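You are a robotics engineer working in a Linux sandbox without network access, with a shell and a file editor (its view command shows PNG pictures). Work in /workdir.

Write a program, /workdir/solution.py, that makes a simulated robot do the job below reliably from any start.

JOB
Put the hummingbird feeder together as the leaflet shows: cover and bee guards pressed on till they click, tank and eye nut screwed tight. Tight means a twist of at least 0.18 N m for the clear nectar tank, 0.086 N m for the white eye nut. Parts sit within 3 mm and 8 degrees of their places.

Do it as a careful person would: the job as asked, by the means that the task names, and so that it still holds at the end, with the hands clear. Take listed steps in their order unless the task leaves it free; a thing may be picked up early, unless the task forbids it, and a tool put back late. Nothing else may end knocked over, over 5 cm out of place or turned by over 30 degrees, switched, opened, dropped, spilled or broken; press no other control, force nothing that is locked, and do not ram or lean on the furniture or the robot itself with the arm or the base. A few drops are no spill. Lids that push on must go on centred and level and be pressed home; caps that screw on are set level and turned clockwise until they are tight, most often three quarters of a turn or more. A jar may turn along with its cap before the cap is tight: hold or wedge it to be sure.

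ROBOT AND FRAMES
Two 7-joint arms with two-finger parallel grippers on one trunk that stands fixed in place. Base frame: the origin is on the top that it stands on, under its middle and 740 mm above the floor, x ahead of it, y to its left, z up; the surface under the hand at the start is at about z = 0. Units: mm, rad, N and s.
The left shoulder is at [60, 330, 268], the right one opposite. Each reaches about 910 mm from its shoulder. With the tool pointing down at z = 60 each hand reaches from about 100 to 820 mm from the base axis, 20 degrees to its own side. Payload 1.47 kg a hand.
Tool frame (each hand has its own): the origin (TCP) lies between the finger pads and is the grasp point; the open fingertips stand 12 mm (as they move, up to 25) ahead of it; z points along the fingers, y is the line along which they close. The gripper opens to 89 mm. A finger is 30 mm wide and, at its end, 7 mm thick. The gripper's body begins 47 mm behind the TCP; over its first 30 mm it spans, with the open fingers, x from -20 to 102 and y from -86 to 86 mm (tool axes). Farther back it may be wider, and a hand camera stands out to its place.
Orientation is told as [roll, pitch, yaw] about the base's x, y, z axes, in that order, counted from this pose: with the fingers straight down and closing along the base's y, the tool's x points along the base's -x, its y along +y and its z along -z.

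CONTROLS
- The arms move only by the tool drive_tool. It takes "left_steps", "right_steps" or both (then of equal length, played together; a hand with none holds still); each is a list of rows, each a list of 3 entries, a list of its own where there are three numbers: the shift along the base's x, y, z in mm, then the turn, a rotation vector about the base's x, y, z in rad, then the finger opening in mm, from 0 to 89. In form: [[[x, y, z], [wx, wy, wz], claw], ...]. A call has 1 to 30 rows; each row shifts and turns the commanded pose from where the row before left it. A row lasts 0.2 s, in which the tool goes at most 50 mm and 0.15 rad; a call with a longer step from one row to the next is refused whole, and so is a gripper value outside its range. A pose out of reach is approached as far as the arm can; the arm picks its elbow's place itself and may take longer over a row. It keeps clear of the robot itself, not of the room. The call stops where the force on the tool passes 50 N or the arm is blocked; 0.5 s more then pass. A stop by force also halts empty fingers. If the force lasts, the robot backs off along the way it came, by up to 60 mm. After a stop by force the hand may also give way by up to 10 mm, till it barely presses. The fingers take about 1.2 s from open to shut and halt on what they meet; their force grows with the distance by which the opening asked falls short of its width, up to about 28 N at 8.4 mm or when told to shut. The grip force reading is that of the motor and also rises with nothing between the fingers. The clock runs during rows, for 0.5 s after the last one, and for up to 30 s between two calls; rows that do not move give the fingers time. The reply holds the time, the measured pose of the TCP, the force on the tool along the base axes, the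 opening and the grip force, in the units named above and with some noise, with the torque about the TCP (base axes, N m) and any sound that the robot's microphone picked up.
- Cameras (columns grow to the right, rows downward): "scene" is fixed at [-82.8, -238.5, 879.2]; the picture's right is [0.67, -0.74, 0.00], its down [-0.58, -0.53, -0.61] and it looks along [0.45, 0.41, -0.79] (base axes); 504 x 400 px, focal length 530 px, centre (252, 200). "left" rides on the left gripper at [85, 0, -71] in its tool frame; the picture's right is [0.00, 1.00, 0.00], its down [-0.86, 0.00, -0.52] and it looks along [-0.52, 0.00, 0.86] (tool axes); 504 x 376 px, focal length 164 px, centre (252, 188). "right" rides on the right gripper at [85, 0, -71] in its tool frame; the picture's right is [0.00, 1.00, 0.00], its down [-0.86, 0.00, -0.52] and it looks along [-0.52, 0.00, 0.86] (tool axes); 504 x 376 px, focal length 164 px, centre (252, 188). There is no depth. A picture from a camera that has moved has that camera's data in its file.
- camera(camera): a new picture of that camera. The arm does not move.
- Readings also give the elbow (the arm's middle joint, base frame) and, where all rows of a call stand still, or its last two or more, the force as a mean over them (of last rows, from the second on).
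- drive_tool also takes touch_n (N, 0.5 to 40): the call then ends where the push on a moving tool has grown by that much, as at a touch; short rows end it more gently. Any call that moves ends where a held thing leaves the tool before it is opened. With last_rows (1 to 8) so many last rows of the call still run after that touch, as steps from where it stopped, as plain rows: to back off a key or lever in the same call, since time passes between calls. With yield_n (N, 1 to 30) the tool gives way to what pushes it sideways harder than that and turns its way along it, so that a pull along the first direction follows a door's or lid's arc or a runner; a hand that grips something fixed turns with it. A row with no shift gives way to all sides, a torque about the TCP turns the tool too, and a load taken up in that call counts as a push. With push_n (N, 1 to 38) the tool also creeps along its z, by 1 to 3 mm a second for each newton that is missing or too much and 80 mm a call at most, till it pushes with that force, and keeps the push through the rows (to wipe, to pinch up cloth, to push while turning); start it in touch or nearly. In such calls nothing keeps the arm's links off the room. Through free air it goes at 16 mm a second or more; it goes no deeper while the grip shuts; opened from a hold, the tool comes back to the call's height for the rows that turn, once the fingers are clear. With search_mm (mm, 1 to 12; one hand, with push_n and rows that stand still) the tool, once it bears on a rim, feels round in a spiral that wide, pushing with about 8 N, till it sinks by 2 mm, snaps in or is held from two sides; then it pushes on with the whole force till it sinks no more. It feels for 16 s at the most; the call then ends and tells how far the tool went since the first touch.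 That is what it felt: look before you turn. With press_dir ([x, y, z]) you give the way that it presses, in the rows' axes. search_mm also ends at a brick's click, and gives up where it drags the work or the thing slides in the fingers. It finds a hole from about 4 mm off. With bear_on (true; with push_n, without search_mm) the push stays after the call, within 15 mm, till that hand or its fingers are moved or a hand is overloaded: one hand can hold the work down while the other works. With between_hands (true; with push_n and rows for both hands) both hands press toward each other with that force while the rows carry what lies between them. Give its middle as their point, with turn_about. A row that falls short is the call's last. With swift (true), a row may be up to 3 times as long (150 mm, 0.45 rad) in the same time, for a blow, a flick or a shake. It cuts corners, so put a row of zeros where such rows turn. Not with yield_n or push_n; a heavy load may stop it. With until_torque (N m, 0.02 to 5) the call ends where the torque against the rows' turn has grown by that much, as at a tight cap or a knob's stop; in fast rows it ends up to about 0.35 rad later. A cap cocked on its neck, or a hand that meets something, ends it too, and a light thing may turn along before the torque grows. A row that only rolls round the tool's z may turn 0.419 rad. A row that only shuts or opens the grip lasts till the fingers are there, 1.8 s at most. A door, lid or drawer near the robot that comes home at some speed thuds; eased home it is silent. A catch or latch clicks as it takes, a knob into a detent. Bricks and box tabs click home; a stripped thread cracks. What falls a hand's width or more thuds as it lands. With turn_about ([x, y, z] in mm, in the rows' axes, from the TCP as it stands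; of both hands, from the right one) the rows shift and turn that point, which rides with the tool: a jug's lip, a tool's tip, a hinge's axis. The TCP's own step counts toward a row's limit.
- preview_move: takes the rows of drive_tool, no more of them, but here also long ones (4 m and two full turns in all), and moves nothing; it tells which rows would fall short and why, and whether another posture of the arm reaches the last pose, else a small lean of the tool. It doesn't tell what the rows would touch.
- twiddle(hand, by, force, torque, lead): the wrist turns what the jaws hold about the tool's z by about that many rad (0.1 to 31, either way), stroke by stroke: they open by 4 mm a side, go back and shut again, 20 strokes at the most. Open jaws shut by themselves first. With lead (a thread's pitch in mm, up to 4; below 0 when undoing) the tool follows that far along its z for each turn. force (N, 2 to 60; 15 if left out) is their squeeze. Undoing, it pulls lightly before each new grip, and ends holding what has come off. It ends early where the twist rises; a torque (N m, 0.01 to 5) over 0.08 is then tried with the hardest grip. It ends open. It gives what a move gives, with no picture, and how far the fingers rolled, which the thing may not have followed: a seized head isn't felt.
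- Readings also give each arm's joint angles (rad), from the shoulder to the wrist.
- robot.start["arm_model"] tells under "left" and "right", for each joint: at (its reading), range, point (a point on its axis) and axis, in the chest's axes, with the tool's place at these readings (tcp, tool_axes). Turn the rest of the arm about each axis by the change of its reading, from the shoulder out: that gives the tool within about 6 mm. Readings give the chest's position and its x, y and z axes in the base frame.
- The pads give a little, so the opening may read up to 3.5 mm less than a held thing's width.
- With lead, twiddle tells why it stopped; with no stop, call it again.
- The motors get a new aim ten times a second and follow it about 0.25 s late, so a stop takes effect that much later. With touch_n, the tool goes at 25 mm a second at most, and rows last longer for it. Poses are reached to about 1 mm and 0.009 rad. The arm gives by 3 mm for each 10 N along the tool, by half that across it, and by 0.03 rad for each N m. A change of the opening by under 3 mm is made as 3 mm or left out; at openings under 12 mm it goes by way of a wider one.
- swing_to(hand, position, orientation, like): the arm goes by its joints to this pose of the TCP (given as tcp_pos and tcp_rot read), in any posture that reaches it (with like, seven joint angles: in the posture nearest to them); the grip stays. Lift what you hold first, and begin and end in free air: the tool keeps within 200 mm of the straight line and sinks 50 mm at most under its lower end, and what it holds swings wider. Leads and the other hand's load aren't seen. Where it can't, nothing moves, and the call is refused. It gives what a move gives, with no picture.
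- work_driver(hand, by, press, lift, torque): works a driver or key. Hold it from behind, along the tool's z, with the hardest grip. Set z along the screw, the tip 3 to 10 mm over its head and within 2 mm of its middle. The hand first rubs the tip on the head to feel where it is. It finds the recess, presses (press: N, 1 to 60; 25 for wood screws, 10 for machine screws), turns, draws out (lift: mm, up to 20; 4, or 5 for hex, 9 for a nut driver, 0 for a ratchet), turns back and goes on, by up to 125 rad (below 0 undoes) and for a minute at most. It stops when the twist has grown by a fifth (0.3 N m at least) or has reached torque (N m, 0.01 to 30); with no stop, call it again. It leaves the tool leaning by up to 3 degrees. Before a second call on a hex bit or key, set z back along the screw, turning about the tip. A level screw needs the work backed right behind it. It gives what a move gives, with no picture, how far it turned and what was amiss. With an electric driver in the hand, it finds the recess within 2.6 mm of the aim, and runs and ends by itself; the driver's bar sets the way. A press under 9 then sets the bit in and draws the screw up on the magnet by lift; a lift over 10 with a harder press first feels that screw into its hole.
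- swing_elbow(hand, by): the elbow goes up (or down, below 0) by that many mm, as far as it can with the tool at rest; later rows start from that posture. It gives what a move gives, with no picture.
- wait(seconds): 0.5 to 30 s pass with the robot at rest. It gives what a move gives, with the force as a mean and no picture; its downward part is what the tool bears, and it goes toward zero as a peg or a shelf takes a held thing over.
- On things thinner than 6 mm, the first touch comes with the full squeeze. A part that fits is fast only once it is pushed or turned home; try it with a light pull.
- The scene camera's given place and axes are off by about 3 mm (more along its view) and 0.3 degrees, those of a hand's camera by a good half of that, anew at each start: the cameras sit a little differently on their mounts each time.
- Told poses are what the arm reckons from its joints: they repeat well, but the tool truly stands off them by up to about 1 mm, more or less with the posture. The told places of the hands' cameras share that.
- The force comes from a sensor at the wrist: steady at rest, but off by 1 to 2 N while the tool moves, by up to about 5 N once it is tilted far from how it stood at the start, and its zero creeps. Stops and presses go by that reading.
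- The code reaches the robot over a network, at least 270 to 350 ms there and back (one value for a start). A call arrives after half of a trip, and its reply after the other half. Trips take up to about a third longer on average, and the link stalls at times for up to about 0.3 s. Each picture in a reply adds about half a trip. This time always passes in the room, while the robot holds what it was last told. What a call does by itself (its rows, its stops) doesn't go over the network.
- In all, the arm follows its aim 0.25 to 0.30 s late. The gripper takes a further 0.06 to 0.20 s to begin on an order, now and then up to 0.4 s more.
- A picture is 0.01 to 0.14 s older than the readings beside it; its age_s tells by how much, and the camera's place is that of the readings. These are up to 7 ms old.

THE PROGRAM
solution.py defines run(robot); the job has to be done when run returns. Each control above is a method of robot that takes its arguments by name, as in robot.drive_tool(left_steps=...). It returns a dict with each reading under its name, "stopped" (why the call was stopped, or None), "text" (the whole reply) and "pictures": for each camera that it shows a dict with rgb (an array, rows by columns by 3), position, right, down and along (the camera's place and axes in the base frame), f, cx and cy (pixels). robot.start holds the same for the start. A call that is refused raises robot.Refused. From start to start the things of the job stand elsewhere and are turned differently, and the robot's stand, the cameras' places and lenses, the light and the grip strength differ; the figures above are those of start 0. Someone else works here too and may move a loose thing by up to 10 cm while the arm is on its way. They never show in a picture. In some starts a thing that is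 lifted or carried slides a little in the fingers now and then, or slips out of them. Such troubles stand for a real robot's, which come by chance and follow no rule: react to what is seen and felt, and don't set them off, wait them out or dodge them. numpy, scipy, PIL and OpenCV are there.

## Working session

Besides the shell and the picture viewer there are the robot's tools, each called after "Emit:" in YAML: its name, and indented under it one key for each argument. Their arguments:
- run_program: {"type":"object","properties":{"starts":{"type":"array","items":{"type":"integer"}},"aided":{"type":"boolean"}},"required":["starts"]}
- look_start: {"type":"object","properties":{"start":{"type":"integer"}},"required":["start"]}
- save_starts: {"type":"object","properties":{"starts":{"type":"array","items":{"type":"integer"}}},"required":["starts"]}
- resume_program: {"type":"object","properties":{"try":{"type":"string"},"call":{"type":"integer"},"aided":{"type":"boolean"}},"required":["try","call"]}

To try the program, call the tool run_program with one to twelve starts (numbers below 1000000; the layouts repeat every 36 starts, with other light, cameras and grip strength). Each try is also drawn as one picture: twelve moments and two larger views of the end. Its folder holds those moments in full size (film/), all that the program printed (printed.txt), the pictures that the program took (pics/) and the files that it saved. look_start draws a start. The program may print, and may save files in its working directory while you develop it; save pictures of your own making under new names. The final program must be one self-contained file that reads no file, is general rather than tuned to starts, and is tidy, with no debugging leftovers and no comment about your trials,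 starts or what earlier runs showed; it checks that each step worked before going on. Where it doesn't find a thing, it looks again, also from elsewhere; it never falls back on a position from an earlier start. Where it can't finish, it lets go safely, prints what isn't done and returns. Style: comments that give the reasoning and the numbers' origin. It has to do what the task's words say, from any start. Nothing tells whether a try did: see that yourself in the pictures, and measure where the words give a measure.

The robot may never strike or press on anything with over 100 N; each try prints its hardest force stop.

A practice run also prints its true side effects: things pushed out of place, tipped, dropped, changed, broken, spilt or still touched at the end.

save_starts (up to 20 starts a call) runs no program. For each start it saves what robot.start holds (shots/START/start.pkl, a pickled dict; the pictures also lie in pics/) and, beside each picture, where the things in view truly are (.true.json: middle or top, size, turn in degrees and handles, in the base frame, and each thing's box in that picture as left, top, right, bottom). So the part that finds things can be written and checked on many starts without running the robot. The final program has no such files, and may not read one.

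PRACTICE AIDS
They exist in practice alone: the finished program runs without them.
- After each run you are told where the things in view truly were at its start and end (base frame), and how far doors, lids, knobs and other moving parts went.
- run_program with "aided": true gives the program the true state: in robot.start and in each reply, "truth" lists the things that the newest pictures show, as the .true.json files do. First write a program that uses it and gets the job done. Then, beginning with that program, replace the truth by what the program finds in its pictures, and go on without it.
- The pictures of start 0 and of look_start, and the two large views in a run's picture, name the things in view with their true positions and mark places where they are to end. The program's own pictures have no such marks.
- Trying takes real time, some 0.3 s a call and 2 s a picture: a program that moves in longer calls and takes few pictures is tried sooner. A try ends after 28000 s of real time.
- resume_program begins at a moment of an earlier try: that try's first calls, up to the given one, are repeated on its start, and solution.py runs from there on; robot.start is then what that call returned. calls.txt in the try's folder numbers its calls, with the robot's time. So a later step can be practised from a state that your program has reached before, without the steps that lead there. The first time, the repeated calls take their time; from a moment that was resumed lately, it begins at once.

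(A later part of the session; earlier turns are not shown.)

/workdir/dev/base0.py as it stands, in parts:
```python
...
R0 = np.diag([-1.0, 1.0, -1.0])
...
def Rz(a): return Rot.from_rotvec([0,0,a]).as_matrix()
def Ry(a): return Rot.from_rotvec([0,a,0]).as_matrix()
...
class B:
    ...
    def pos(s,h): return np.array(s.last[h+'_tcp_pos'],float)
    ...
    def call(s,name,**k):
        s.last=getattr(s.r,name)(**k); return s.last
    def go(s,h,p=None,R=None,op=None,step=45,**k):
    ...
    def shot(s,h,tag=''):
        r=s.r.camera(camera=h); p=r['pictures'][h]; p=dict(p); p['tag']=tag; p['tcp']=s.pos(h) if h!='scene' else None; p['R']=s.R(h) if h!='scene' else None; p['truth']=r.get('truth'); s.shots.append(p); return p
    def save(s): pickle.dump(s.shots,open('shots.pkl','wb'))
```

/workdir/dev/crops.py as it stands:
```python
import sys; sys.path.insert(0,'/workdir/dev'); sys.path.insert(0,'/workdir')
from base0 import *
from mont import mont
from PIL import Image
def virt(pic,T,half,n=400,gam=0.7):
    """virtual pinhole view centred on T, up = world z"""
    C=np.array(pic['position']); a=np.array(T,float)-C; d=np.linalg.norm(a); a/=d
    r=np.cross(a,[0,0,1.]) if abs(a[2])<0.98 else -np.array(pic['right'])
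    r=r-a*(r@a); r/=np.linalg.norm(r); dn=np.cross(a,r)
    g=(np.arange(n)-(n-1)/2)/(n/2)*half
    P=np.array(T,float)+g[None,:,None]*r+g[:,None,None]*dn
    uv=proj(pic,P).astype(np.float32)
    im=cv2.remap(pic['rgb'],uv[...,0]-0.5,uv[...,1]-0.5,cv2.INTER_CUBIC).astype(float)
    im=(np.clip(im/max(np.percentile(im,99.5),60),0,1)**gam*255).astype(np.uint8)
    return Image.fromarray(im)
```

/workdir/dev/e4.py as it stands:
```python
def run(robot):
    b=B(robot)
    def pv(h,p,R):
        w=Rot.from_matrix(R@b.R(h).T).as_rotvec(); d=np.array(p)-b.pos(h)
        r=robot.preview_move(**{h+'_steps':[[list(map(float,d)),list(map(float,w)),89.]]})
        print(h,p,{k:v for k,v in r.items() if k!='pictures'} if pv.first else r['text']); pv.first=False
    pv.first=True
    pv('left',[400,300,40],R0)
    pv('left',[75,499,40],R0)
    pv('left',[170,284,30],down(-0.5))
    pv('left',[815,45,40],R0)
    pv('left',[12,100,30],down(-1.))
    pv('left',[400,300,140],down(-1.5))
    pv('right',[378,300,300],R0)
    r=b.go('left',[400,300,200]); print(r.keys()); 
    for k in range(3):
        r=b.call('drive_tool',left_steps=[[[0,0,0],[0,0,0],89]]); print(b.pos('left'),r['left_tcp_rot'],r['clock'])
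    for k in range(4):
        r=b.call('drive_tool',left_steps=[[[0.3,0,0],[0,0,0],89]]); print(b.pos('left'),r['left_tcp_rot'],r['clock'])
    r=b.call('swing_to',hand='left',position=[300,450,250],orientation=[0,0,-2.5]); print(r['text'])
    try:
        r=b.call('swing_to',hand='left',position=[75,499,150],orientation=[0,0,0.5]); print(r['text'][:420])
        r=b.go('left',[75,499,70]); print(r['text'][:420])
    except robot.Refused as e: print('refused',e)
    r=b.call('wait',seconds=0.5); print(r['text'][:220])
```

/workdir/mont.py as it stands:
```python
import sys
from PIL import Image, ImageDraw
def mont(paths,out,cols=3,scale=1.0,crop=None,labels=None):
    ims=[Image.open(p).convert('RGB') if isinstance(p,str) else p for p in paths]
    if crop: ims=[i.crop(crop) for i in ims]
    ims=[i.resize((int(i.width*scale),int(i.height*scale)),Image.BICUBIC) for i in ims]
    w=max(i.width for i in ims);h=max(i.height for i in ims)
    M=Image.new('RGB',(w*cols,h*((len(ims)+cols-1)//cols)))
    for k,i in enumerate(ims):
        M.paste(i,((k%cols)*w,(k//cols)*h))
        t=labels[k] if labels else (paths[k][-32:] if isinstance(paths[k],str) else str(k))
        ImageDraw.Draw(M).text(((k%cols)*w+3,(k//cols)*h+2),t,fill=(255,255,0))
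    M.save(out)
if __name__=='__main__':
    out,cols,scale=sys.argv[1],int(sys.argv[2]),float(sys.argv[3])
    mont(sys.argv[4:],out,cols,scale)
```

```bash
cd /workdir; mkdir -p src; cat > src/10_geom.py <<'E'
import itertools
import math
import re

import cv2
import numpy as np
from scipy.spatial import ConvexHull
from scipy.spatial.transform import Rotation

# ======================================================================================
# Geometry. A pose is a 4 x 4 matrix; lengths are in mm and angles in rad.
# ======================================================================================

PI = math.pi
DEG = PI / 180
EX, EY, EZ = np.eye(3)
DOWN = np.diag([-1.0, 1.0, -1.0])       # the tool's axes at roll = pitch = yaw = 0


def norm(v):
    return float(np.linalg.norm(v))


def unit(v):
    v = np.asarray(v, float)
    return v / max(norm(v), 1e-12)


def rot(w):
    """The matrix of the rotation vector w (Rodrigues' formula)."""
    x, y, z = (float(c) for c in w)
    a = math.sqrt(x * x + y * y + z * z)
    if a < 1e-12:
        return np.eye(3)
    k = np.array([[0, -z, y], [z, 0, -x], [-y, x, 0]]) / a
    return np.eye(3) + math.sin(a) * k + (1 - math.cos(a)) * k @ k


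def rotvec(R):
    return Rotation.from_matrix(R[:3, :3]).as_rotvec()


def pose(p=(0, 0, 0), R=None):
    T = np.eye(4)
    T[:3, 3] = p
    if R is not None:
        T[:3, :3] = R
    return T


def spin(axis, angle):
    return pose(R=rot(np.asarray(axis, float) * angle))


def inv(T):
    return pose(-T[:3, :3].T @ T[:3, 3], T[:3, :3].T)


def apply(T, points):
    return np.asarray(points, float) @ T[:3, :3].T + T[:3, 3]


def shifted(T, by):
    return pose(T[:3, 3] + by, T[:3, :3])


def turned(T, w, about):
    """T turned by the rotation vector w about a point."""
    R = rot(w)
    return pose(about + R @ (T[:3, 3] - about), R @ T[:3, :3])


def angle_between(a, b):
    return math.acos(max(-1.0, min(1.0, float(np.dot(unit(a), unit(b))))))


def align(a, b):
    """The shortest rotation vector that takes direction a to direction b."""
    axis = np.cross(a, b)
    if norm(axis) < 1e-9:
        axis = np.cross(a, EY if abs(unit(a)[1]) < 0.9 else EX)
    return unit(axis) * angle_between(a, b)


def wrap(a):
    return (a + PI) % (2 * PI) - PI


def heading(v):
    return math.atan2(v[1], v[0])


def level(a):
    """The level unit vector with heading a."""
    return np.array([math.cos(a), math.sin(a), 0.0])


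def down(yaw):
    return rot(EZ * yaw) @ DOWN


# Every solid is a closed loft: an array (rings, corners, 3), each ring joined to the next.

def lathe(profile, corners):
    """The solid swept about z by a counter-clockwise outline of (radius, z) points."""
    a = np.arange(corners) * 2 * PI / corners
    grow = 1 + (PI / corners) ** 2 / 3      # makes the polygon's mean radius the true one
    return np.array([np.c_[max(r, 0.01) * grow * np.cos(a), max(r, 0.01) * grow * np.sin(a),
                           np.full(corners, z)] for r, z in profile])


def prism(outline, z0, z1):
    """The solid over a convex counter-clockwise outline of (x, y) points."""
    outline = np.asarray(outline, float)
    core = outline.mean(0) + 1e-3 * (outline - outline.mean(0))
    return np.array([np.c_[ring, np.full(len(ring), z)]
                     for ring, z in ((core, z0), (outline, z0), (outline, z1), (core, z1))])


def rectangle(x0, x1, y0, y1):
    return np.array([(x1, y0), (x1, y1), (x0, y1), (x0, y0)], float)


def box(x0, x1, y0, y1, z0, z1):
    return prism(rectangle(x0, x1, y0, y1), z0, z1)


def square_lathe(profile):
    """As lathe, with a square section; the profile holds (half width, z)."""
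    return np.array([np.c_[rectangle(-1, 1, -1, 1) * max(r, 0.01), np.full(4, z)]
                     for r, z in profile])


class Mesh:
    """The four-cornered faces of some solids, and the edges between them."""

    def __init__(self, solids):
        quads, ends, sides = [], [], []
        for s in solids:
            ahead, beside = np.roll(s, -1, 0), np.roll(s, -1, 1)
            index = sum(map(len, quads)) + np.arange(s[..., 0].size).reshape(s.shape[:2])
            quads.append(np.stack([s, beside, np.roll(ahead, -1, 1), ahead], 2).reshape(-1, 4, 3))
            # Each edge runs counter-clockwise round the first of its two faces.
            ends += [np.stack(e, 2).reshape(-1, 2, 3) for e in ((s, beside), (ahead, s))]
            sides += [np.stack([index, np.roll(index, 1, k)], 2).reshape(-1, 2) for k in (0, 1)]
        self.quads, ends, sides = (np.concatenate(x) for x in (quads, ends, sides))
        q = self.quads
        cross = np.cross(q[:, 2] - q[:, 0], q[:, 3] - q[:, 1])
        self.areas = np.linalg.norm(cross, axis=1) / 2
        self.normals = cross / np.maximum(2 * self.areas, 1e-12)[:, None]
        # The hair-thin rings that close a solid at its axis are no edges.
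        width = np.linalg.norm(q[:, 1] - q[:, 0], axis=1) + np.linalg.norm(q[:, 2] - q[:, 3], axis=1)
        self.real = width > 0.3
        keep = self.real[sides].all(1)
        self.ends, self.sides = ends[keep], sides[keep]
        self.sharp = (self.normals[self.sides[:, 0]] * self.normals[self.sides[:, 1]]).sum(1) < 0.5
        self.corners = np.unique(q.reshape(-1, 3).round(2), axis=0)

    def cloud(self, spacing):
        """Points all over the surface, about that far apart."""
        out = []
        for q in self.quads[self.real]:
            nu = 1 + math.ceil(max(norm(q[1] - q[0]), norm(q[2] - q[3])) / spacing)
            nv = 1 + math.ceil(max(norm(q[3] - q[0]), norm(q[2] - q[1])) / spacing)
            u, v = np.linspace(0, 1, nu)[:, None, None], np.linspace(0, 1, nv)[None, :, None]
            out.append(((q[0] * (1 - u) + q[1] * u) * (1 - v)
                        + (q[3] * (1 - u) + q[2] * u) * v).reshape(-1, 3))
        out = np.concatenate(out)
        return out[np.unique(np.round(out / spacing), axis=0, return_index=True)[1]]

    def depth(self, eye, rays):
        """For each ray from the eye, the multiple of it that meets the mesh first (inf: none)."""
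        q = self.quads - eye
        reach = (self.normals * q[:, 0]).sum(1)
        front = (reach < 0) & self.real
        q, reach = q[front], reach[front]
        if not len(q) or not len(rays):
            return np.full(len(rays), np.inf)
        walls = np.cross(q, np.roll(q, -1, 1)).astype(np.float32)
        r32 = rays.astype(np.float32)
        inside = r32 @ walls[:, 0].T <= 0
        for k in (1, 2, 3):
            inside &= r32 @ walls[:, k].T <= 0
        i, j = np.nonzero(inside)
        t = reach[j] / np.minimum((rays[i] * self.normals[front][j]).sum(1), -1e-9)
        out = np.full(len(rays), np.inf)
        np.minimum.at(out, i, t)
        return out
E
cat > dev/shapes.py <<'E'
# parametric shapes for offline measuring
def s_perch(p):
    h,c=p['cube'],p['ch']
    cube=square_lathe([(0,0),(h-c,0),(h,c),(h,p['top']-c),(h-c,p['top']),(0,p['top'])])
    w=p['peg']; peg=square_lathe([(0,-p['plen']),(w-p['pch'],-p['plen']),(w,-p['plen']+p['pch']),(w,1),(0,1)])
    arm=box(5,p['bx'],-p['aw'],p['aw'],p['az0'],p['az1'])
    r,l=p['br'],p['bl']
    bar=apply(pose((p['bx'],0,p['bz']),rot(EX*PI/2)),lathe([(0,-l),(r-.6,-l),(r,-l+.6),(r,l-.6),(r-.6,l),(0,l)],12))
    return [cube,peg,arm,bar]
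P_perch=dict(cube=7,ch=.5,top=14,peg=3.3,plen=12,pch=.8,bx=32,aw=2.5,az0=0,az1=5,br=3,bl=20,bz=2.5)
def s_flower(p):
    hub=lathe([(p['ri'],0),(p['ro'],0),(p['ro'],p['h']),(p['ri'],p['h'])],20)
    a=np.arange(14)*2*PI/14; e=p['e']
    o=np.c_[p['pc']+p['pa']*np.sign(np.cos(a))*np.abs(np.cos(a))**e,p['pb']*np.sign(np.sin(a))*np.abs(np.sin(a))**e*(1+p['sk']*np.cos(a))]
    pet=prism(o,p['z0'],p['z1'])
    return [hub]+[apply(spin(EZ,k*2*PI/5),pet) for k in range(5)]
P_flower=dict(ri=4.6,ro=8,h=11,pc=11.8,pa=5.4,pb=6,e=.8,sk=0,z0=7.5,z1=10)
def s_guard(p):
    return [lathe([(p['ri'],0),(p['ro'],0),(p['ro'],p['h']),(p['ri'],p['h'])],24), lathe([(0,9),(p['d0'],9.5),(p['d1'],13.5),(p['d2'],p['top']),(0,p['top'])],12)]
P_guard=dict(ri=4.2,ro=8,h=10,d0=6.5,d1=4.5,d2=1.5,top=15.5)
def s_moat(p):
    return [lathe([(p['ri'],0),(p['r0'],0),(p['r1'],p['h']),(p['r1']-p['w'],p['h']),(p['r0']-p['w'],2.5),(p['rt'],2.5),(p['rt'],p['ht']),(p['ri'],p['ht'])],32)]
P_moat=dict(ri=4,r0=20,r1=23,h=22,w=2,rt=8,ht=22)
def s_hat(p):
    return [lathe([(p['ri'],14),(p['rb'],14),(p['r']-2,0),(p['r'],0),(p['r'],p['t']),(p['rb'],p['zc']),(p['rb'],p['h']),(p['ri'],p['h'])],48)]
P_hat=dict(ri=4,rb=11,r=62,t=1.5,zc=18,h=30)
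def s_basin(p):
    return [lathe([(0,0),(p['r0'],0),(p['r1'],p['h']),(p['r1']-p['w'],p['h']),(p['ri'],p['f']),(0,p['f'])],48)]
P_basin=dict(r0=59,r1=62,h=24,w=2.5,ri=57,f=3)
def s_cover(p):
    disc=lathe([(0,0),(p['r'],0),(p['r'],p['d']),(p['co'],p['d']),(p['co'],p['ch']),(p['ci'],p['ch']),(p['ci'],p['d']),(0,p['d'])],48)
    s=p['sw']; z0,z1=p['lz0'],p['lz1']
    out,hole=rectangle(58,p['lr'],-p['lw'],p['lw']),rectangle(p['sr']-s,p['sr']+s,-s,s)
    lug=np.array([np.c_[r,np.full(4,z)] for r,z in((hole,z0),(out,z0),(out,z1),(hole,z1))])
    t=p['tw']; tube=lathe([(0,5),(t,5),(t,p['th']-p['tc']),(t-p['tc'],p['th']),(p['ti'],p['th']),(p['ti'],p['th']-3),(0,p['th']-3)],16)+[p['tr'],0,0]
    return [disc]+[apply(spin(EZ,k*PI/2),x) for k in range(4) for x in(lug,tube)]
P_cover=dict(r=63,d=12,co=21.5,ci=17,ch=29,sw=3.8,lz0=0,lz1=12.2,lr=83,lw=8,sr=75,tw=4,th=31,tc=1.2,ti=1.6,tr=47)
def s_tank(p):
    r,h=p['r'],p['h']; f=p['f']
    return [lathe([(0,0),(p['rn'],0),(p['rn'],p['z1']),(r,p['z2']),(r,h-f),(r-f*.134,h-f*.5),(r-f*.5,h-f*.134),(r-f,h),(p['rs'],h),(p['rs'],p['top']-1),(p['rs']-1,p['top']),(0,p['top'])],32)]
P_tank=dict(rn=16,z1=22,r=27,z2=38,h=122,f=10,rs=3.5,top=169)
def s_nut(p):
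    bar=lathe([(p['bi'],0),(p['r'],0),(p['r'],p['h1']),(p['r2'],p['h2']),(0,p['h2']),(0,10),(p['bi'],10)],24)
    t=p['t']; ring=apply(pose((0,0,p['zc']),rot(EX*PI/2)),lathe([(p['ri'],-t),(p['ro'],-t),(p['ro'],t),(p['ri'],t)],28))
    return [bar,ring]
P_nut=dict(bi=4.2,r=11,h1=15,r2=8.5,h2=18,t=4,zc=27.5,ri=6.5,ro=14.5)
E
cat > dev/measure.py <<'E'
import sys,pickle; sys.path.insert(0,'/workdir/dev'); sys.path.insert(0,'/workdir')
exec(open('/workdir/src/10_geom.py').read()); exec(open('/workdir/dev/shapes.py').read())
from PIL import Image
from mont import mont
from scipy.optimize import least_squares
FEAT=dict(red=(1,-1,0),green=(-1,1,0),yellow=(0,1,-1),white=(0,0,1),black=(-.33,-.33,-.33))
def cam(s,m):
    Rc=np.array([s['right'],s['down'],s['along']]).T; u,_,vt=np.linalg.svd(Rc); Rc=u@vt
    return np.array(s['position'])+s['R']@m[:3], s['R']@rot(m[3:6]*.01)@s['R'].T@Rc
def prj(s,m,P):
    C,Rc=cam(s,m); q=(P-C)@Rc
    return q[:,:2]/q[:,2:]*s['f']+[s['cx']-.5,s['cy']-.5]
def corr(s,m,mesh,X,colour,L,inner,occ=None):
    C,Rc=cam(s,m); eye=apply(inv(X),C)
    front=(mesh.normals*(mesh.quads[:,0]-eye)).sum(1)<0
    a,b=front[mesh.sides[:,0]],front[mesh.sides[:,1]]
    sil=a!=b; sel=np.nonzero(sil|(a&b&mesh.sharp&inner))[0]
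    A=prj(s,m,apply(X,mesh.ends[sel,0]));B=prj(s,m,apply(X,mesh.ends[sel,1]))
    ln=np.linalg.norm(B-A,axis=1); cum=np.cumsum(ln); at=np.arange(.5,cum[-1],1.5); k=np.searchsorted(cum,at); t=1-(cum[k]-at)/ln[k]
    e=sel[k]; P=mesh.ends[e,0]*(1-t[:,None])+mesh.ends[e,1]*t[:,None]
    d=(B-A)[k]/ln[k,None]; n=np.c_[-d[:,1],d[:,0]]*np.where(a[e],1,-1)[:,None]
    dist=np.linalg.norm(P-eye,axis=1); vis=mesh.depth(eye,P-eye)>1-.4/dist
    uv=prj(s,m,apply(X,P)); o=uv+n*1.2-[s['cx']-.5,s['cy']-.5]
    rays=np.c_[o/s['f'],np.ones(len(o))]@Rc.T@X[:3,:3]
    outer=np.isinf(mesh.depth(eye,rays))&sil[e]
    H,W=s['rgb'].shape[:2]
    ok=vis&(uv[:,0]>4)&(uv[:,0]<W-4)&(uv[:,1]>4)&(uv[:,1]<H-4)&(outer|inner)
    im=s['rgb'].astype(np.float32); f=im@np.array(FEAT[colour],np.float32); lum=im.mean(2)
    ts=np.arange(-L-.75,L+.8,.25); G=(uv[:,None]+n[:,None]*ts[None,:,None]).astype(np.float32)
    pf=cv2.remap(f,G[...,0],G[...,1],cv2.INTER_CUBIC); pl=cv2.remap(lum,G[...,0],G[...,1],cv2.INTER_CUBIC)
    g=np.where(outer[:,None],pf[:,:-6]-pf[:,6:],np.abs(pl[:,:-6]-pl[:,6:])); tt=ts[3:-3]
    j=np.argmax(g*np.exp(-.5*(tt/np.where(outer,L,min(L,1.5))[:,None])**2),1); r=np.arange(len(j))
    for _ in range(4):
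        j=np.clip(j,1,len(tt)-2); j=j+(g[r,j+1]>g[r,j])*1-((g[r,j-1]>g[r,j])&(g[r,j+1]<=g[r,j]))*1
    ok&=(j>0)&(j<len(tt)-1); j=np.clip(j,1,len(tt)-2)
    y0,y1,y2=g[r,j-1],g[r,j],g[r,j+1]; off=tt[j]+.25*np.clip(.5*(y0-y2)/np.minimum(y0-2*y1+y2,-1e-6),-1,1)
    ref=np.median(y1[ok&outer]); w=np.clip(y1/ref,0,1) if True else 1
    w=np.where(outer,w,np.clip((y1-5)/20,0,1))
    ok&=w>.2
    return dict(e=e[ok],t=t[ok],q=(uv+n*off[:,None])[ok],n=n[ok],w=w[ok],outer=outer[ok],uv=uv[ok])
def solve(items,free_mount=True,m0=None,sched=(6,4,3,2,2,1.5,1.5),verbose=True):
    """items: dict(name,shots,X,colour,P,free,inner,hand)"""
    m={it['hand']:np.zeros(6) if m0 is None else m0[it['hand']].copy() for it in items}
    for it in items: it.setdefault('bias',0.); it['P0']=dict(it['P'])
    for step,L in enumerate(sched):
        rows=[];rhs=[]; hands=sorted(m); ncol=6*len(hands)+sum(7+len(it['free']) for it in items); col=6*len(hands)
        Hs=np.zeros((ncol,ncol)); gs=np.zeros(ncol)
        for it in items:
            f=globals()['s_'+it['name']]; mesh=Mesh(f(it['P'])); X=it['X']; mm=m[it['hand']]
            meshes=[Mesh(f({**it['P'],k:it['P'][k]+.01})) for k in it['free']]
            it['col']=col; it['C']=[]; allr=[]
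            for s in it['shots']:
                c=corr(s,mm,mesh,X,it['colour'],L,it['inner'] and step>=2); it['C'].append(c)
                def res(mesh,X,mm):
                    P=mesh.ends[c['e'],0]*(1-c['t'][:,None])+mesh.ends[c['e'],1]*c['t'][:,None]
                    return ((prj(s,mm,apply(X,P))-c['q'])*c['n']).sum(1)+it['bias']*c['outer']
                r=res(mesh,X,mm); J=np.zeros((len(r),ncol)); h=6*hands.index(it['hand'])
                for k in range(6):
                    d=np.zeros(6); d[k]=.01
                    if free_mount: J[:,h+k]=(res(mesh,X,mm+d)-r)/.01
                    J[:,col+k]=(res(mesh,shifted(turned(X,d[3:]*.01,X[:3,3]),d[:3]),mm)-r)/.01
                J[:,col+6]=c['outer']
                if step>=2:
                  for k,me in enumerate(meshes):
                    if len(me.ends)==len(mesh.ends): J[:,col+7+k]=(res(me,X,mm)-r)/.01
                w=c['w']/(1+(r/(L*.3))**2)*.3; Hs+=J.T@(J*w[:,None]); gs+=J.T@(r*w); allr.append(r)
            it['mad']=np.median(np.abs(np.concatenate(allr)))
            pr=np.r_[[.01]*6,20.,[.3]*len(it['free'])]; idx=col+np.arange(len(pr)); Hs[idx,idx]+=pr
            gs[col+6]+=20*it['bias']
            for k,name in enumerate(it['free']): gs[col+7+k]+=.3*(it['P'][name]-it['P0'][name])
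            if it.get('flat'):
                t=align(EZ,X[:3,2])*100
                for k in(0,1): Hs[col+3+k,col+3+k]+=30; gs[col+3+k]+=30*t[k]
            col+=len(pr)
        for i,h in enumerate(hands):
            pr=np.r_[[.3]*3,[10]*3]; idx=6*i+np.arange(6); Hs[idx,idx]+=pr; gs[idx]+=pr*m[h]*free_mount
        d=-np.linalg.solve(Hs,gs)
        for i,h in enumerate(hands): m[h]+=d[6*i:6*i+6]
        for it in items:
            c=it['col']; it['X']=shifted(turned(it['X'],d[c+3:c+6]*.01,it['X'][:3,3]),d[c:c+3]); it['bias']+=d[c+6]
            for k,name in enumerate(it['free']): it['P'][name]+=d[c+7+k]
    if verbose:
        for h in m: print(h,m[h].round(2))
        for it in items:
            low=apply(it['X'],Mesh(globals()['s_'+it['name']](it['P'])).corners)[:,2].min()
            print(it['name'],'pos',it['X'][:3,3].round(2),'low %.2f tilt %.1f'%(low,angle_between(it['X'][:3,2],EZ)/DEG),'mad %.2f bias %.2f'%(it['mad'],it['bias']),{k:round(float(v),2) for k,v in it['P'].items()})
    return m
def show(items,out,cols=4,n=400,pick=None):
    ims=[]
    for it in items:
        for i,(s,c) in enumerate(zip(it['shots'],it['C'])):
            if pick and i not in pick.get(it['name'],[]): continue
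            lo=c['uv'].min(0)-6; sz=(c['uv'].max(0)+6-lo).max(); k=n/sz
            im=cv2.warpAffine(s['rgb'],np.array([[k,0,-lo[0]*k],[0,k,-lo[1]*k]]),(n,n),flags=cv2.INTER_CUBIC)
            for p,o in zip(c['uv'],c['outer']): cv2.circle(im,tuple(np.round((p-lo)*k).astype(int)),1,(255,0,255) if o else (0,255,255),-1)
            ims.append(Image.fromarray(im))
    mont(ims,out,cols)
E
cat > dev/m1.py <<'E'
from measure import *
S=pickle.load(open('/workdir/runs/005_start0/shots.pkl','rb')); S3=pickle.load(open('/workdir/runs/006_start3/shots.pkl','rb'))
def sh(S,n): return [s for s in S if s['tag'].split()[0]==n]
def item(name,S,X,colour,hand,fix=(),inner=True,flat=True):
    P=dict(globals()['P_'+name]); return dict(name=name,shots=sh(S,name),X=X,colour=colour,hand=hand,P=P,free=[k for k in P if k not in fix],inner=inner,flat=flat)
def at(c,R,loc): return pose(np.array(c)-R@np.array(loc),R)
items=[item('perch',S,at([362,53,8],rot(EZ*-136*DEG)@rot(EY*21*DEG),[14,0,1]),'green','r0',['ch','pch'],False,False),
item('flower',S,pose([427,-98,0],rot(EZ*12*DEG)),'white','r0',['h']),
item('guard',S,pose([319,-52,0]),'yellow','r0',['ri'],False),
item('moat',S,pose([497,514,0]),'green','l0',['h']),item('hat',S,pose([375,494,0]),'red','l0',['h']),item('basin',S,pose([456,264,0]),'red','l0',['h']),
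item('cover',S,pose([178,534,0],rot(EZ*60*DEG)),'red','l0',['th']),
item('tank',S3,at([459,419,27],rot(EZ*-21*DEG)@rot(EY*90*DEG),[0,0,84.5]),'white','l3',[],False,False),
item('nut',S3,at([357,2,9],rot(EZ*-2*DEG)@rot(EX*103*DEG),[0,0,21]),'white','l3',[],True,False)]
m=solve(items,sched=(10,6,4,3,2,2,1.5,1.5,1.5))
pickle.dump((m,[(i['name'],i['X'],i['P']) for i in items]),open('/workdir/dev/m1.pkl','wb'))
show(items,'/workdir/v/a.png',5,380,dict(perch=[1,3],flower=[0,2],guard=[2],moat=[1],hat=[2],basin=[2],cover=[1,2,4],tank=[1,5],nut=[1,3]))
E
cd dev; time python3 m1.py
```

```text
r0 [-0.42 -1.75  1.69  0.01  0.13  0.35]
l0 [ 0.41  1.79  1.47 -0.17  0.08  0.23]
l3 [ 0.1   0.65 -2.34  0.2   0.02  0.16]
perch pos [371.44  62.42  12.17] low 0.23 tilt 20.8 mad 0.32 bias 0.13 {'cube': 6.19, 'ch': 0.5, 'top': 13.48, 'peg': 3.23, 'plen': 11.52, 'pch': 0.8, 'bx': 32.88, 'aw': 2.46, 'az0': 0.31, 'az1': 4.02, 'br': 2.61, 'bl': 19.83, 'bz': 2.52}
flower pos [ 4.2524e+02 -9.8000e+01  4.1000e-01] low 0.41 tilt 0.0 mad 0.22 bias -0.06 {'ri': 4.68, 'ro': 8.1, 'h': 11.0, 'pc': 11.53, 'pa': 5.61, 'pb': 6.23, 'e': 1.27, 'sk': 0.13, 'z0': 7.55, 'z1': 10.15}
guard pos [319.05 -52.08   1.06] low 1.06 tilt 0.0 mad 0.20 bias 0.00 {'ri': 4.2, 'ro': 7.83, 'h': 10.03, 'd0': 6.53, 'd1': 4.67, 'd2': 1.5, 'top': 15.5}
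moat pos [497.43 513.27  -2.18] low -2.18 tilt 0.0 mad 0.21 bias 0.14 {'ri': 4.26, 'r0': 19.73, 'r1': 23.02, 'h': 22.0, 'w': 1.78, 'rt': 8.01, 'ht': 24.03}
hat pos [374.73 493.92   1.76] low 1.71 tilt 0.1 mad 0.19 bias 0.01 {'ri': 4.01, 'rb': 11.75, 'r': 61.9, 't': 0.3, 'zc': 15.22, 'h': 30.0}
basin pos [ 4.5578e+02  2.6322e+02 -3.7000e-01] low -0.43 tilt 0.1 mad 0.21 bias -0.16 {'r0': 58.69, 'r1': 61.4, 'h': 24.0, 'w': 2.17, 'ri': 56.78, 'f': 2.77}
cover pos [ 1.7745e+02  5.3349e+02 -2.1000e-01] low -2.03 tilt 0.0 mad 0.23 bias 0.11 {'r': 65.62, 'd': 11.76, 'co': 21.06, 'ci': 17.21, 'ch': 29.98, 'sw': 3.64, 'lz0': -1.77, 'lz1': 11.88, 'lr': 82.97, 'lw': 8.08, 'sr': 75.01, 'tw': 3.91, 'th': 31.0, 'tc': 2.14, 'ti': 1.53, 'tr': 46.49}
tank pos [378.76 453.83  27.37] low -0.14 tilt 90.3 mad 0.26 bias 0.03 {'rn': 15.7, 'z1': 21.99, 'r': 26.81, 'z2': 36.05, 'h': 122.68, 'f': 11.86, 'rs': 4.12, 'top': 170.28}
nut pos [360.55  17.93  13.88] low 0.07 tilt 103.3 mad 0.26 bias 0.04 {'bi': 3.87, 'r': 10.97, 'h1': 13.4, 'r2': 8.95, 'h2': 15.91, 't': 4.0, 'zc': 27.92, 'ri': 6.85, 'ro': 14.46}
real	0m6.048s
user	0m10.237s
sys	0m0.246s
```

View /workdir/v/a.png

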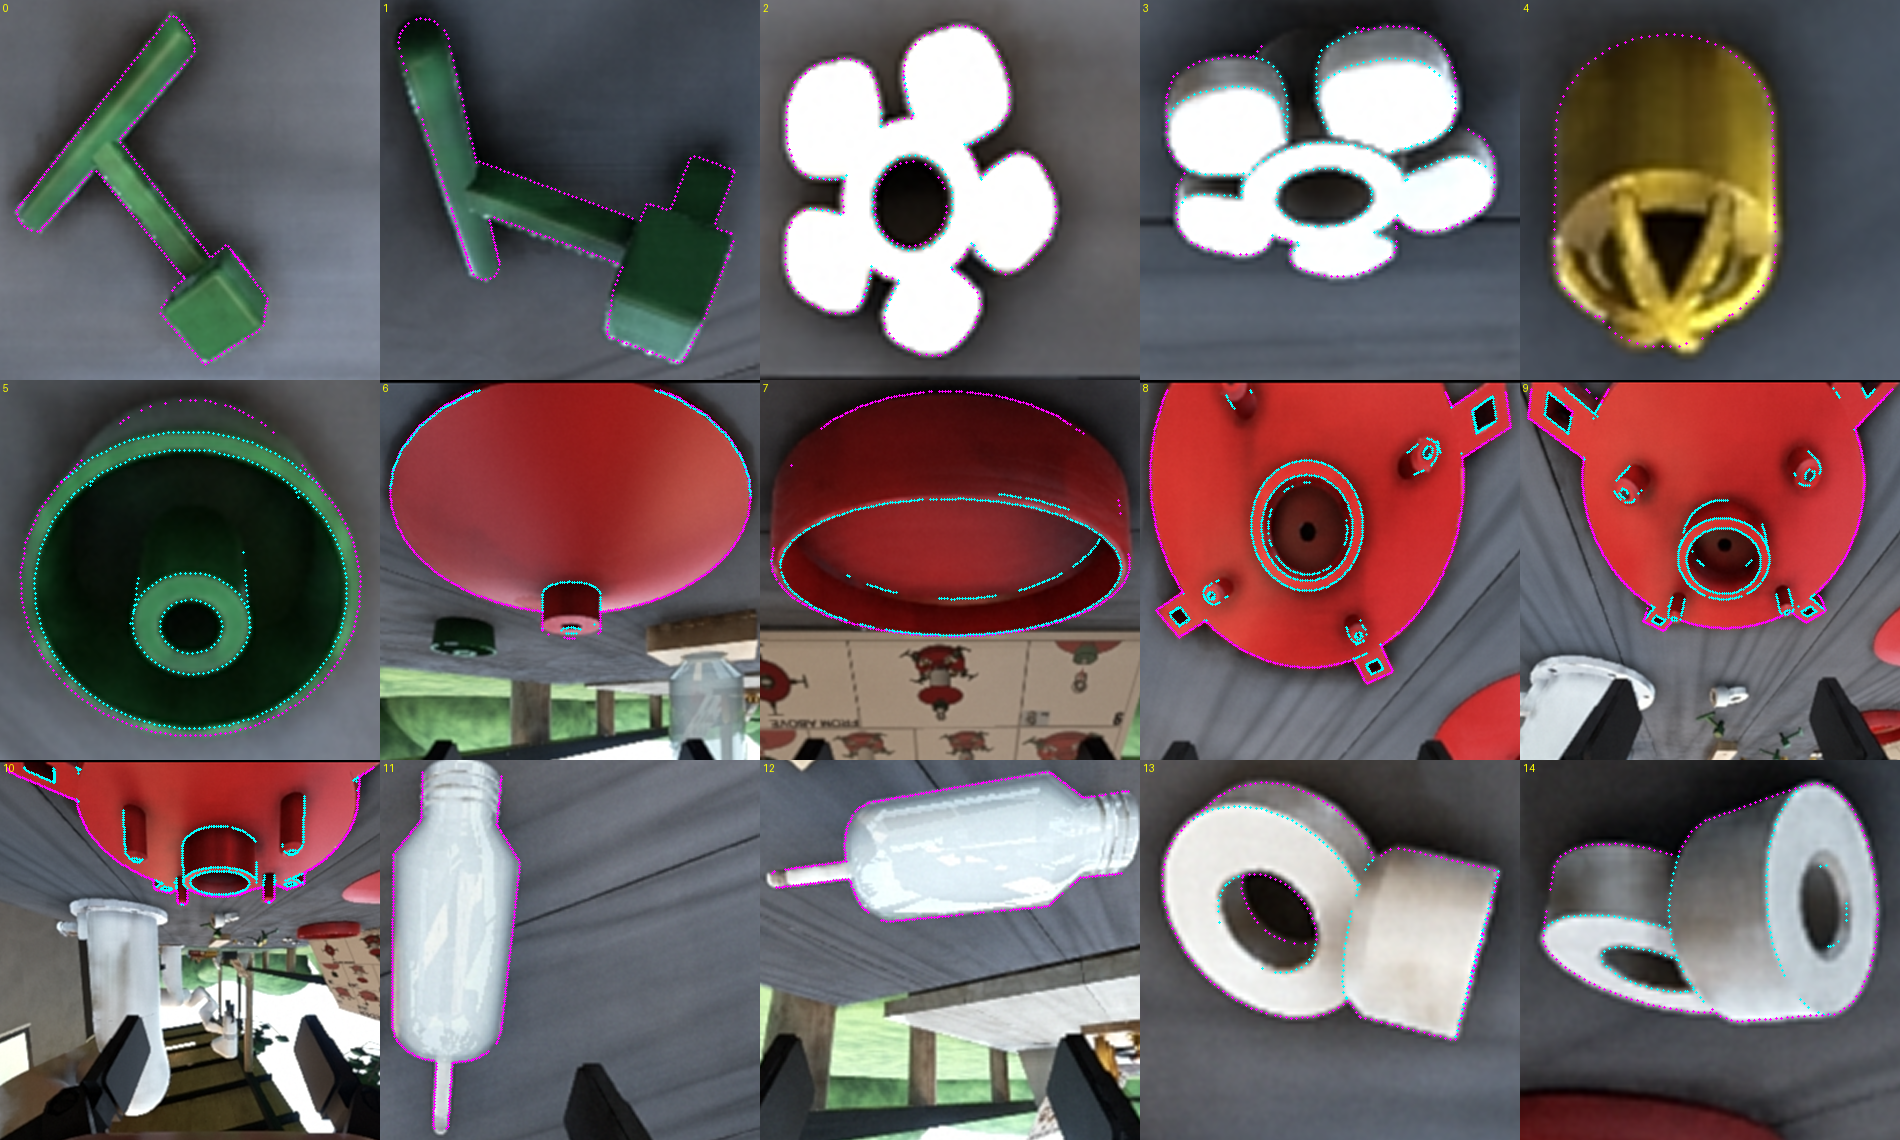

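```bash
cd /workdir; cat >> dev/base0.py <<'E'
def tipz(op): return 12+math.sqrt(55**2-(35.465-(89-op)/2)**2)-42.04
def rep(b,h,tag):
    r=b.last; extra=[l for l in r['text'].split('\n') if not any(k in l for k in('tcp_','contact_force','ft_torque','opening','finger_force','joint','elbow','chest','clock'))]
    print(tag,'p',r[h+'_tcp_pos'],'r',r[h+'_tcp_rot'],'F',r[h+'_contact_force'],'T',r[h+'_ft_torque'],'op',r[h+'_opening'],r[h+'_finger_force'],extra)
def fine(b,h,p,R,tol=.3):
    b.go(h,p,R)
    for k in range(4):
        if np.linalg.norm((b.pos(h)-p)[:2])<tol: break
        b.go(h,p,R)
def grip(b,h,op):
    b.op[h]=op; b.call('drive_tool',**{h+'_steps':[[[0,0,0],[0,0,0],op]]})
def still(b,h,n,**k):
    return b.call('drive_tool',**{h+'_steps':[[[0,0,0],[0,0,0],b.op[h]]]*n},**k)
def lower(b,h,d,touch=3,step=2):
    n=math.ceil(d/step); return b.call('drive_tool',**{h+'_steps':[[[0,0,-d/n],[0,0,0],b.op[h]]]*n},touch_n=touch)
def pick(b,h,p,R,op,z=120):
    p=np.array(p,float); b.go(h,[p[0],p[1],z],R,op); fine(b,h,p-R[:,2]*15,R); b.go(h,p,R); rep(b,h,'at'); grip(b,h,0); rep(b,h,'grip'); q=b.pos(h); b.go(h,[q[0],q[1],z]); return q
E
cat > dev/e5.py <<'E'
def run(robot):
    b=B(robot); h='left'
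    b.go('right',[380,-100,300])
    C=np.array([177.5,533.5,0]); Bs=np.array([455.8,263.2,0])
    R=down(np.radians(15))
    b.go(h,[260,500,250])
    q=pick(b,h,C+[0,0,14+tipz(42)],R,56,150); b.shot(h,'held cover')
    b.go(h,[300,400,230]); b.go(h,[380,150,230],down(np.radians(0)))
    b.go('right',[350,-20,170],Rz(np.pi/2)@Ry(-1.3)@R0); b.shot('right','under cover');b.shots[-1]['other']=(b.pos('left'),b.R('left'))
    b.go('right',[350,-60,270],Rz(np.pi/2)@Ry(-1.3)@R0); b.go('right',[350,-250,300],R0)
    R=down(np.radians(-15))
    b.go(h,Bs+[0,0,150],R); fine(b,h,Bs+[0,0,q[2]+28],R); rep(b,h,'above'); b.shot(h,'cover above')
    lower(b,h,20); rep(b,h,'touch')
    for f in (8,15,22,30,38):
        still(b,h,6,push_n=f); rep(b,h,f'push {f}')
    grip(b,h,56); rep(b,h,'open'); b.go(h,Bs+[0,0,120]); b.shot(h,'done1'); b.go(h,Bs+[70,0,120],R0); b.shot(h,'done1');b.go(h,Bs+[0,40,120],down(-1.2)); b.shot(h,'done1');b.go(h,Bs+[0,-40,120],down(1.)); b.shot(h,'done1')
    b.go(h,Bs+[0,0,150],R0)
    b.save()
E
cat dev/base0.py dev/e5.py > solution.py
```

```text
(no output)
```

Emit:
run_program:
  starts: [0]
  aided: true

```text
start 0: the program ran to its end; ended at 58 s after 36 calls; force stops 0; side effects: none; picture: runs/008_start0/film.png
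truly, at the start (base frame, mm): feeder basin middle [456.0, 264.0, 12.0], turned -98.0 degrees; green perch middle [55.0, 174.0, 8.0], turned -32.0 degrees; white feeder flower middle [473.0, 60.0, 6.0], turned 11.0 degrees; green perch middle [206.0, 243.0, 8.0], turned 144.0 degrees; white feeder flower middle [557.0, -33.0, 6.0], turned 31.0 degrees; green perch middle [362.0, 53.0, 8.0], turned -136.0 degrees; white feeder flower middle [427.0, -98.0, 6.0], turned 12.0 degrees; green perch middle [352.0, 195.0, 8.0], turned 27.0 degrees; white feeder flower middle [362.0, -103.0, 6.0], turned -8.0 degrees; red rain hat middle [375.0, 494.0, 15.0], turned -174.0 degrees; green ant moat middle [497.0, 514.0, 11.0], turned 164.0 degrees; feeder cover middle [178.0, 534.0, 16.0], turned 60.0 degrees; yellow bee guard middle [503.0, -26.0, 8.0], turned -118.0 degrees; yellow bee guard middle [423.0, -26.0, 8.0], turned 19.0 degrees; yellow bee guard middle [319.0, -52.0, 8.0], turned 162.0 degrees; yellow bee guard middle [457.0, -160.0, 8.0], turned 108.0 degrees
truly, at the end (base frame, mm): feeder basin middle [459.0, 263.0, 12.0], turned -98.0 degrees; green perch middle [55.0, 174.0, 8.0], turned -32.0 degrees; white feeder flower middle [473.0, 60.0, 6.0], turned 11.0 degrees; white feeder flower middle [557.0, -33.0, 6.0], turned 31.0 degrees; green perch middle [362.0, 53.0, 8.0], turned -136.0 degrees; white feeder flower middle [427.0, -98.0, 6.0], turned 12.0 degrees; green perch middle [352.0, 195.0, 8.0], turned 27.0 degrees; white feeder flower middle [362.0, -103.0, 6.0], turned -8.0 degrees; red rain hat middle [375.0, 494.0, 15.0], turned -174.0 degrees; green ant moat middle [497.0, 514.0, 11.0], turned 164.0 degrees; feeder cover middle [459.0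, 263.0, 32.0], turned 30.0 degrees; yellow bee guard middle [503.0, -26.0, 8.0], turned -118.0 degrees; yellow bee guard middle [423.0, -26.0, 8.0], turned 19.0 degrees; yellow bee guard middle [319.0, -52.0, 8.0], turned 162.0 degrees; yellow bee guard middle [457.0, -160.0, 8.0], turned 108.0 degrees; clear nectar tank middle [362.0, 643.0, 90.0], turned -97.0 degrees
at p [177.2, 533.2, 37.3] r [0.0, 0.003, 0.257] F [0.2, -0.2, 0.4] T [0.03, 0.02, -0.01] op 56.0 0.0 []
grip p [177.4, 533.4, 37.5] r [0.002, 0.002, 0.257] F [0.1, -0.1, 0.7] T [0.09, -0.02, 0.0] op 40.3 27.2 ['left_mean force: [0.19, -0.13, 0.79]', 'right_mean force: [0.03, 0.02, -0.17]']
above p [456.0, 263.4, 65.1] r [0.002, 0.002, -0.262] F [0.4, 0.0, -0.7] T [-0.01, 0.06, 0.0] op 40.3 27.3 []
touch p [456.2, 262.8, 54.6] r [0.002, 0.002, -0.262] F [0.6, -0.2, 0.5] T [0.02, 0.08, 0.0] op 40.3 26.7 ["stopped in row 7 (left hand): the force on the tool changed by as much as was asked; the commanded pose now lies on the row's line, as far along as the tool got"]
push 8 p [456.9, 262.6, 54.6] r [0.002, 0.002, -0.262] F [-1.4, -0.5, 6.1] T [0.03, 0.11, 0.0] op 40.3 27.7 ['left_mean force: [-1.78, -0.41, 6.72]', 'right_mean force: [-0.01, -0.08, -0.24]']
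push 15 p [457.5, 263.0, 54.8] r [0.002, 0.002, -0.262] F [-2.7, -1.0, 13.3] T [0.03, 0.2, 0.0] op 40.3 27.7 ['left_mean force: [-3.03, -1.16, 13.62]', 'right_mean force: [-0.03, -0.04, -0.25]']
push 22 p [457.8, 263.0, 54.7] r [0.002, 0.002, -0.262] F [-5.8, -1.4, 21.5] T [0.06, 0.26, 0.0] op 40.3 27.3 ['left_mean force: [-5.71, -1.35, 20.88]', 'right_mean force: [-0.05, -0.02, -0.27]']
push 30 p [458.6, 263.1, 52.0] r [0.0, -0.002, -0.262] F [-7.0, -0.8, 28.8] T [-0.06, 0.25, 0.0] op 40.3 28.1 ['left_mean force: [-7.32, -0.75, 27.28]', 'right_mean force: [0.01, 0.03, -0.25]', 'heard: snap']
push 38 p [458.9, 263.1, 52.0] r [0.0, 0.0, -0.262] F [-10.2, -1.3, 37.4] T [-0.02, 0.3, -0.01] op 40.3 27.3 ['left_mean force: [-10.44, -1.32, 37.1]', 'right_mean force: [0.0, 0.0, -0.26]']
open p [458.8, 263.1, 52.0] r [0.0, 0.0, -0.262] F [0.1, -0.3, 0.5] T [0.05, 0.01, -0.01] op 56.0 0.0 ['left_mean force: [0.07, -0.28, 0.75]', 'right_mean force: [-0.01, 0.02, -0.27]']
```

```bash
cd /workdir/dev; cat > m2.py <<'E'
from measure import *
from crops import virt
S=pickle.load(open('/workdir/runs/008_start0/shots.pkl','rb'))
m,L=pickle.load(open('m1.pkl','rb')); P={n:p for n,x,p in L}
it=dict(name='cover',shots=[s for s in S if s['tag']=='done1'],X=pose([459,263,16.5],rot(EZ*30*DEG)),colour='red',hand='l0',P=P['cover'],free=[],inner=True,flat=True)
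solve([it],free_mount=False,m0=m); print(heading(it['X'][:3,0])/DEG)
show([it],'/workdir/v/b.png',4,380)
mont([Image.fromarray(S[0]['rgb']),virt(S[1],[380,150,205],100,500),Image.fromarray(S[2]['rgb']),Image.open('/workdir/v/b.png').crop((0,0,500,380))],'/workdir/v/a.png',2)
E
python3 m2.py; tail -3 ../runs/008_start0/calls.txt
```

```text
l0 [ 0.41  1.79  1.47 -0.17  0.08  0.23]
cover pos [458.73 262.72  15.91] low 14.10 tilt 0.0 mad 0.27 bias 0.07 {'r': 65.62, 'd': 11.76, 'co': 21.06, 'ci': 17.21, 'ch': 29.98, 'sw': 3.64, 'lz0': -1.77, 'lz1': 11.88, 'lr': 82.97, 'lw': 8.08, 'sr': 75.01, 'tw': 3.91, 'th': 31.0, 'tc': 2.14, 'ti': 1.53, 'tr': 46.49}
29.89801443491834
34 55.9 s drive_tool
35 56.1 s camera
36 58.1 s drive_tool
```

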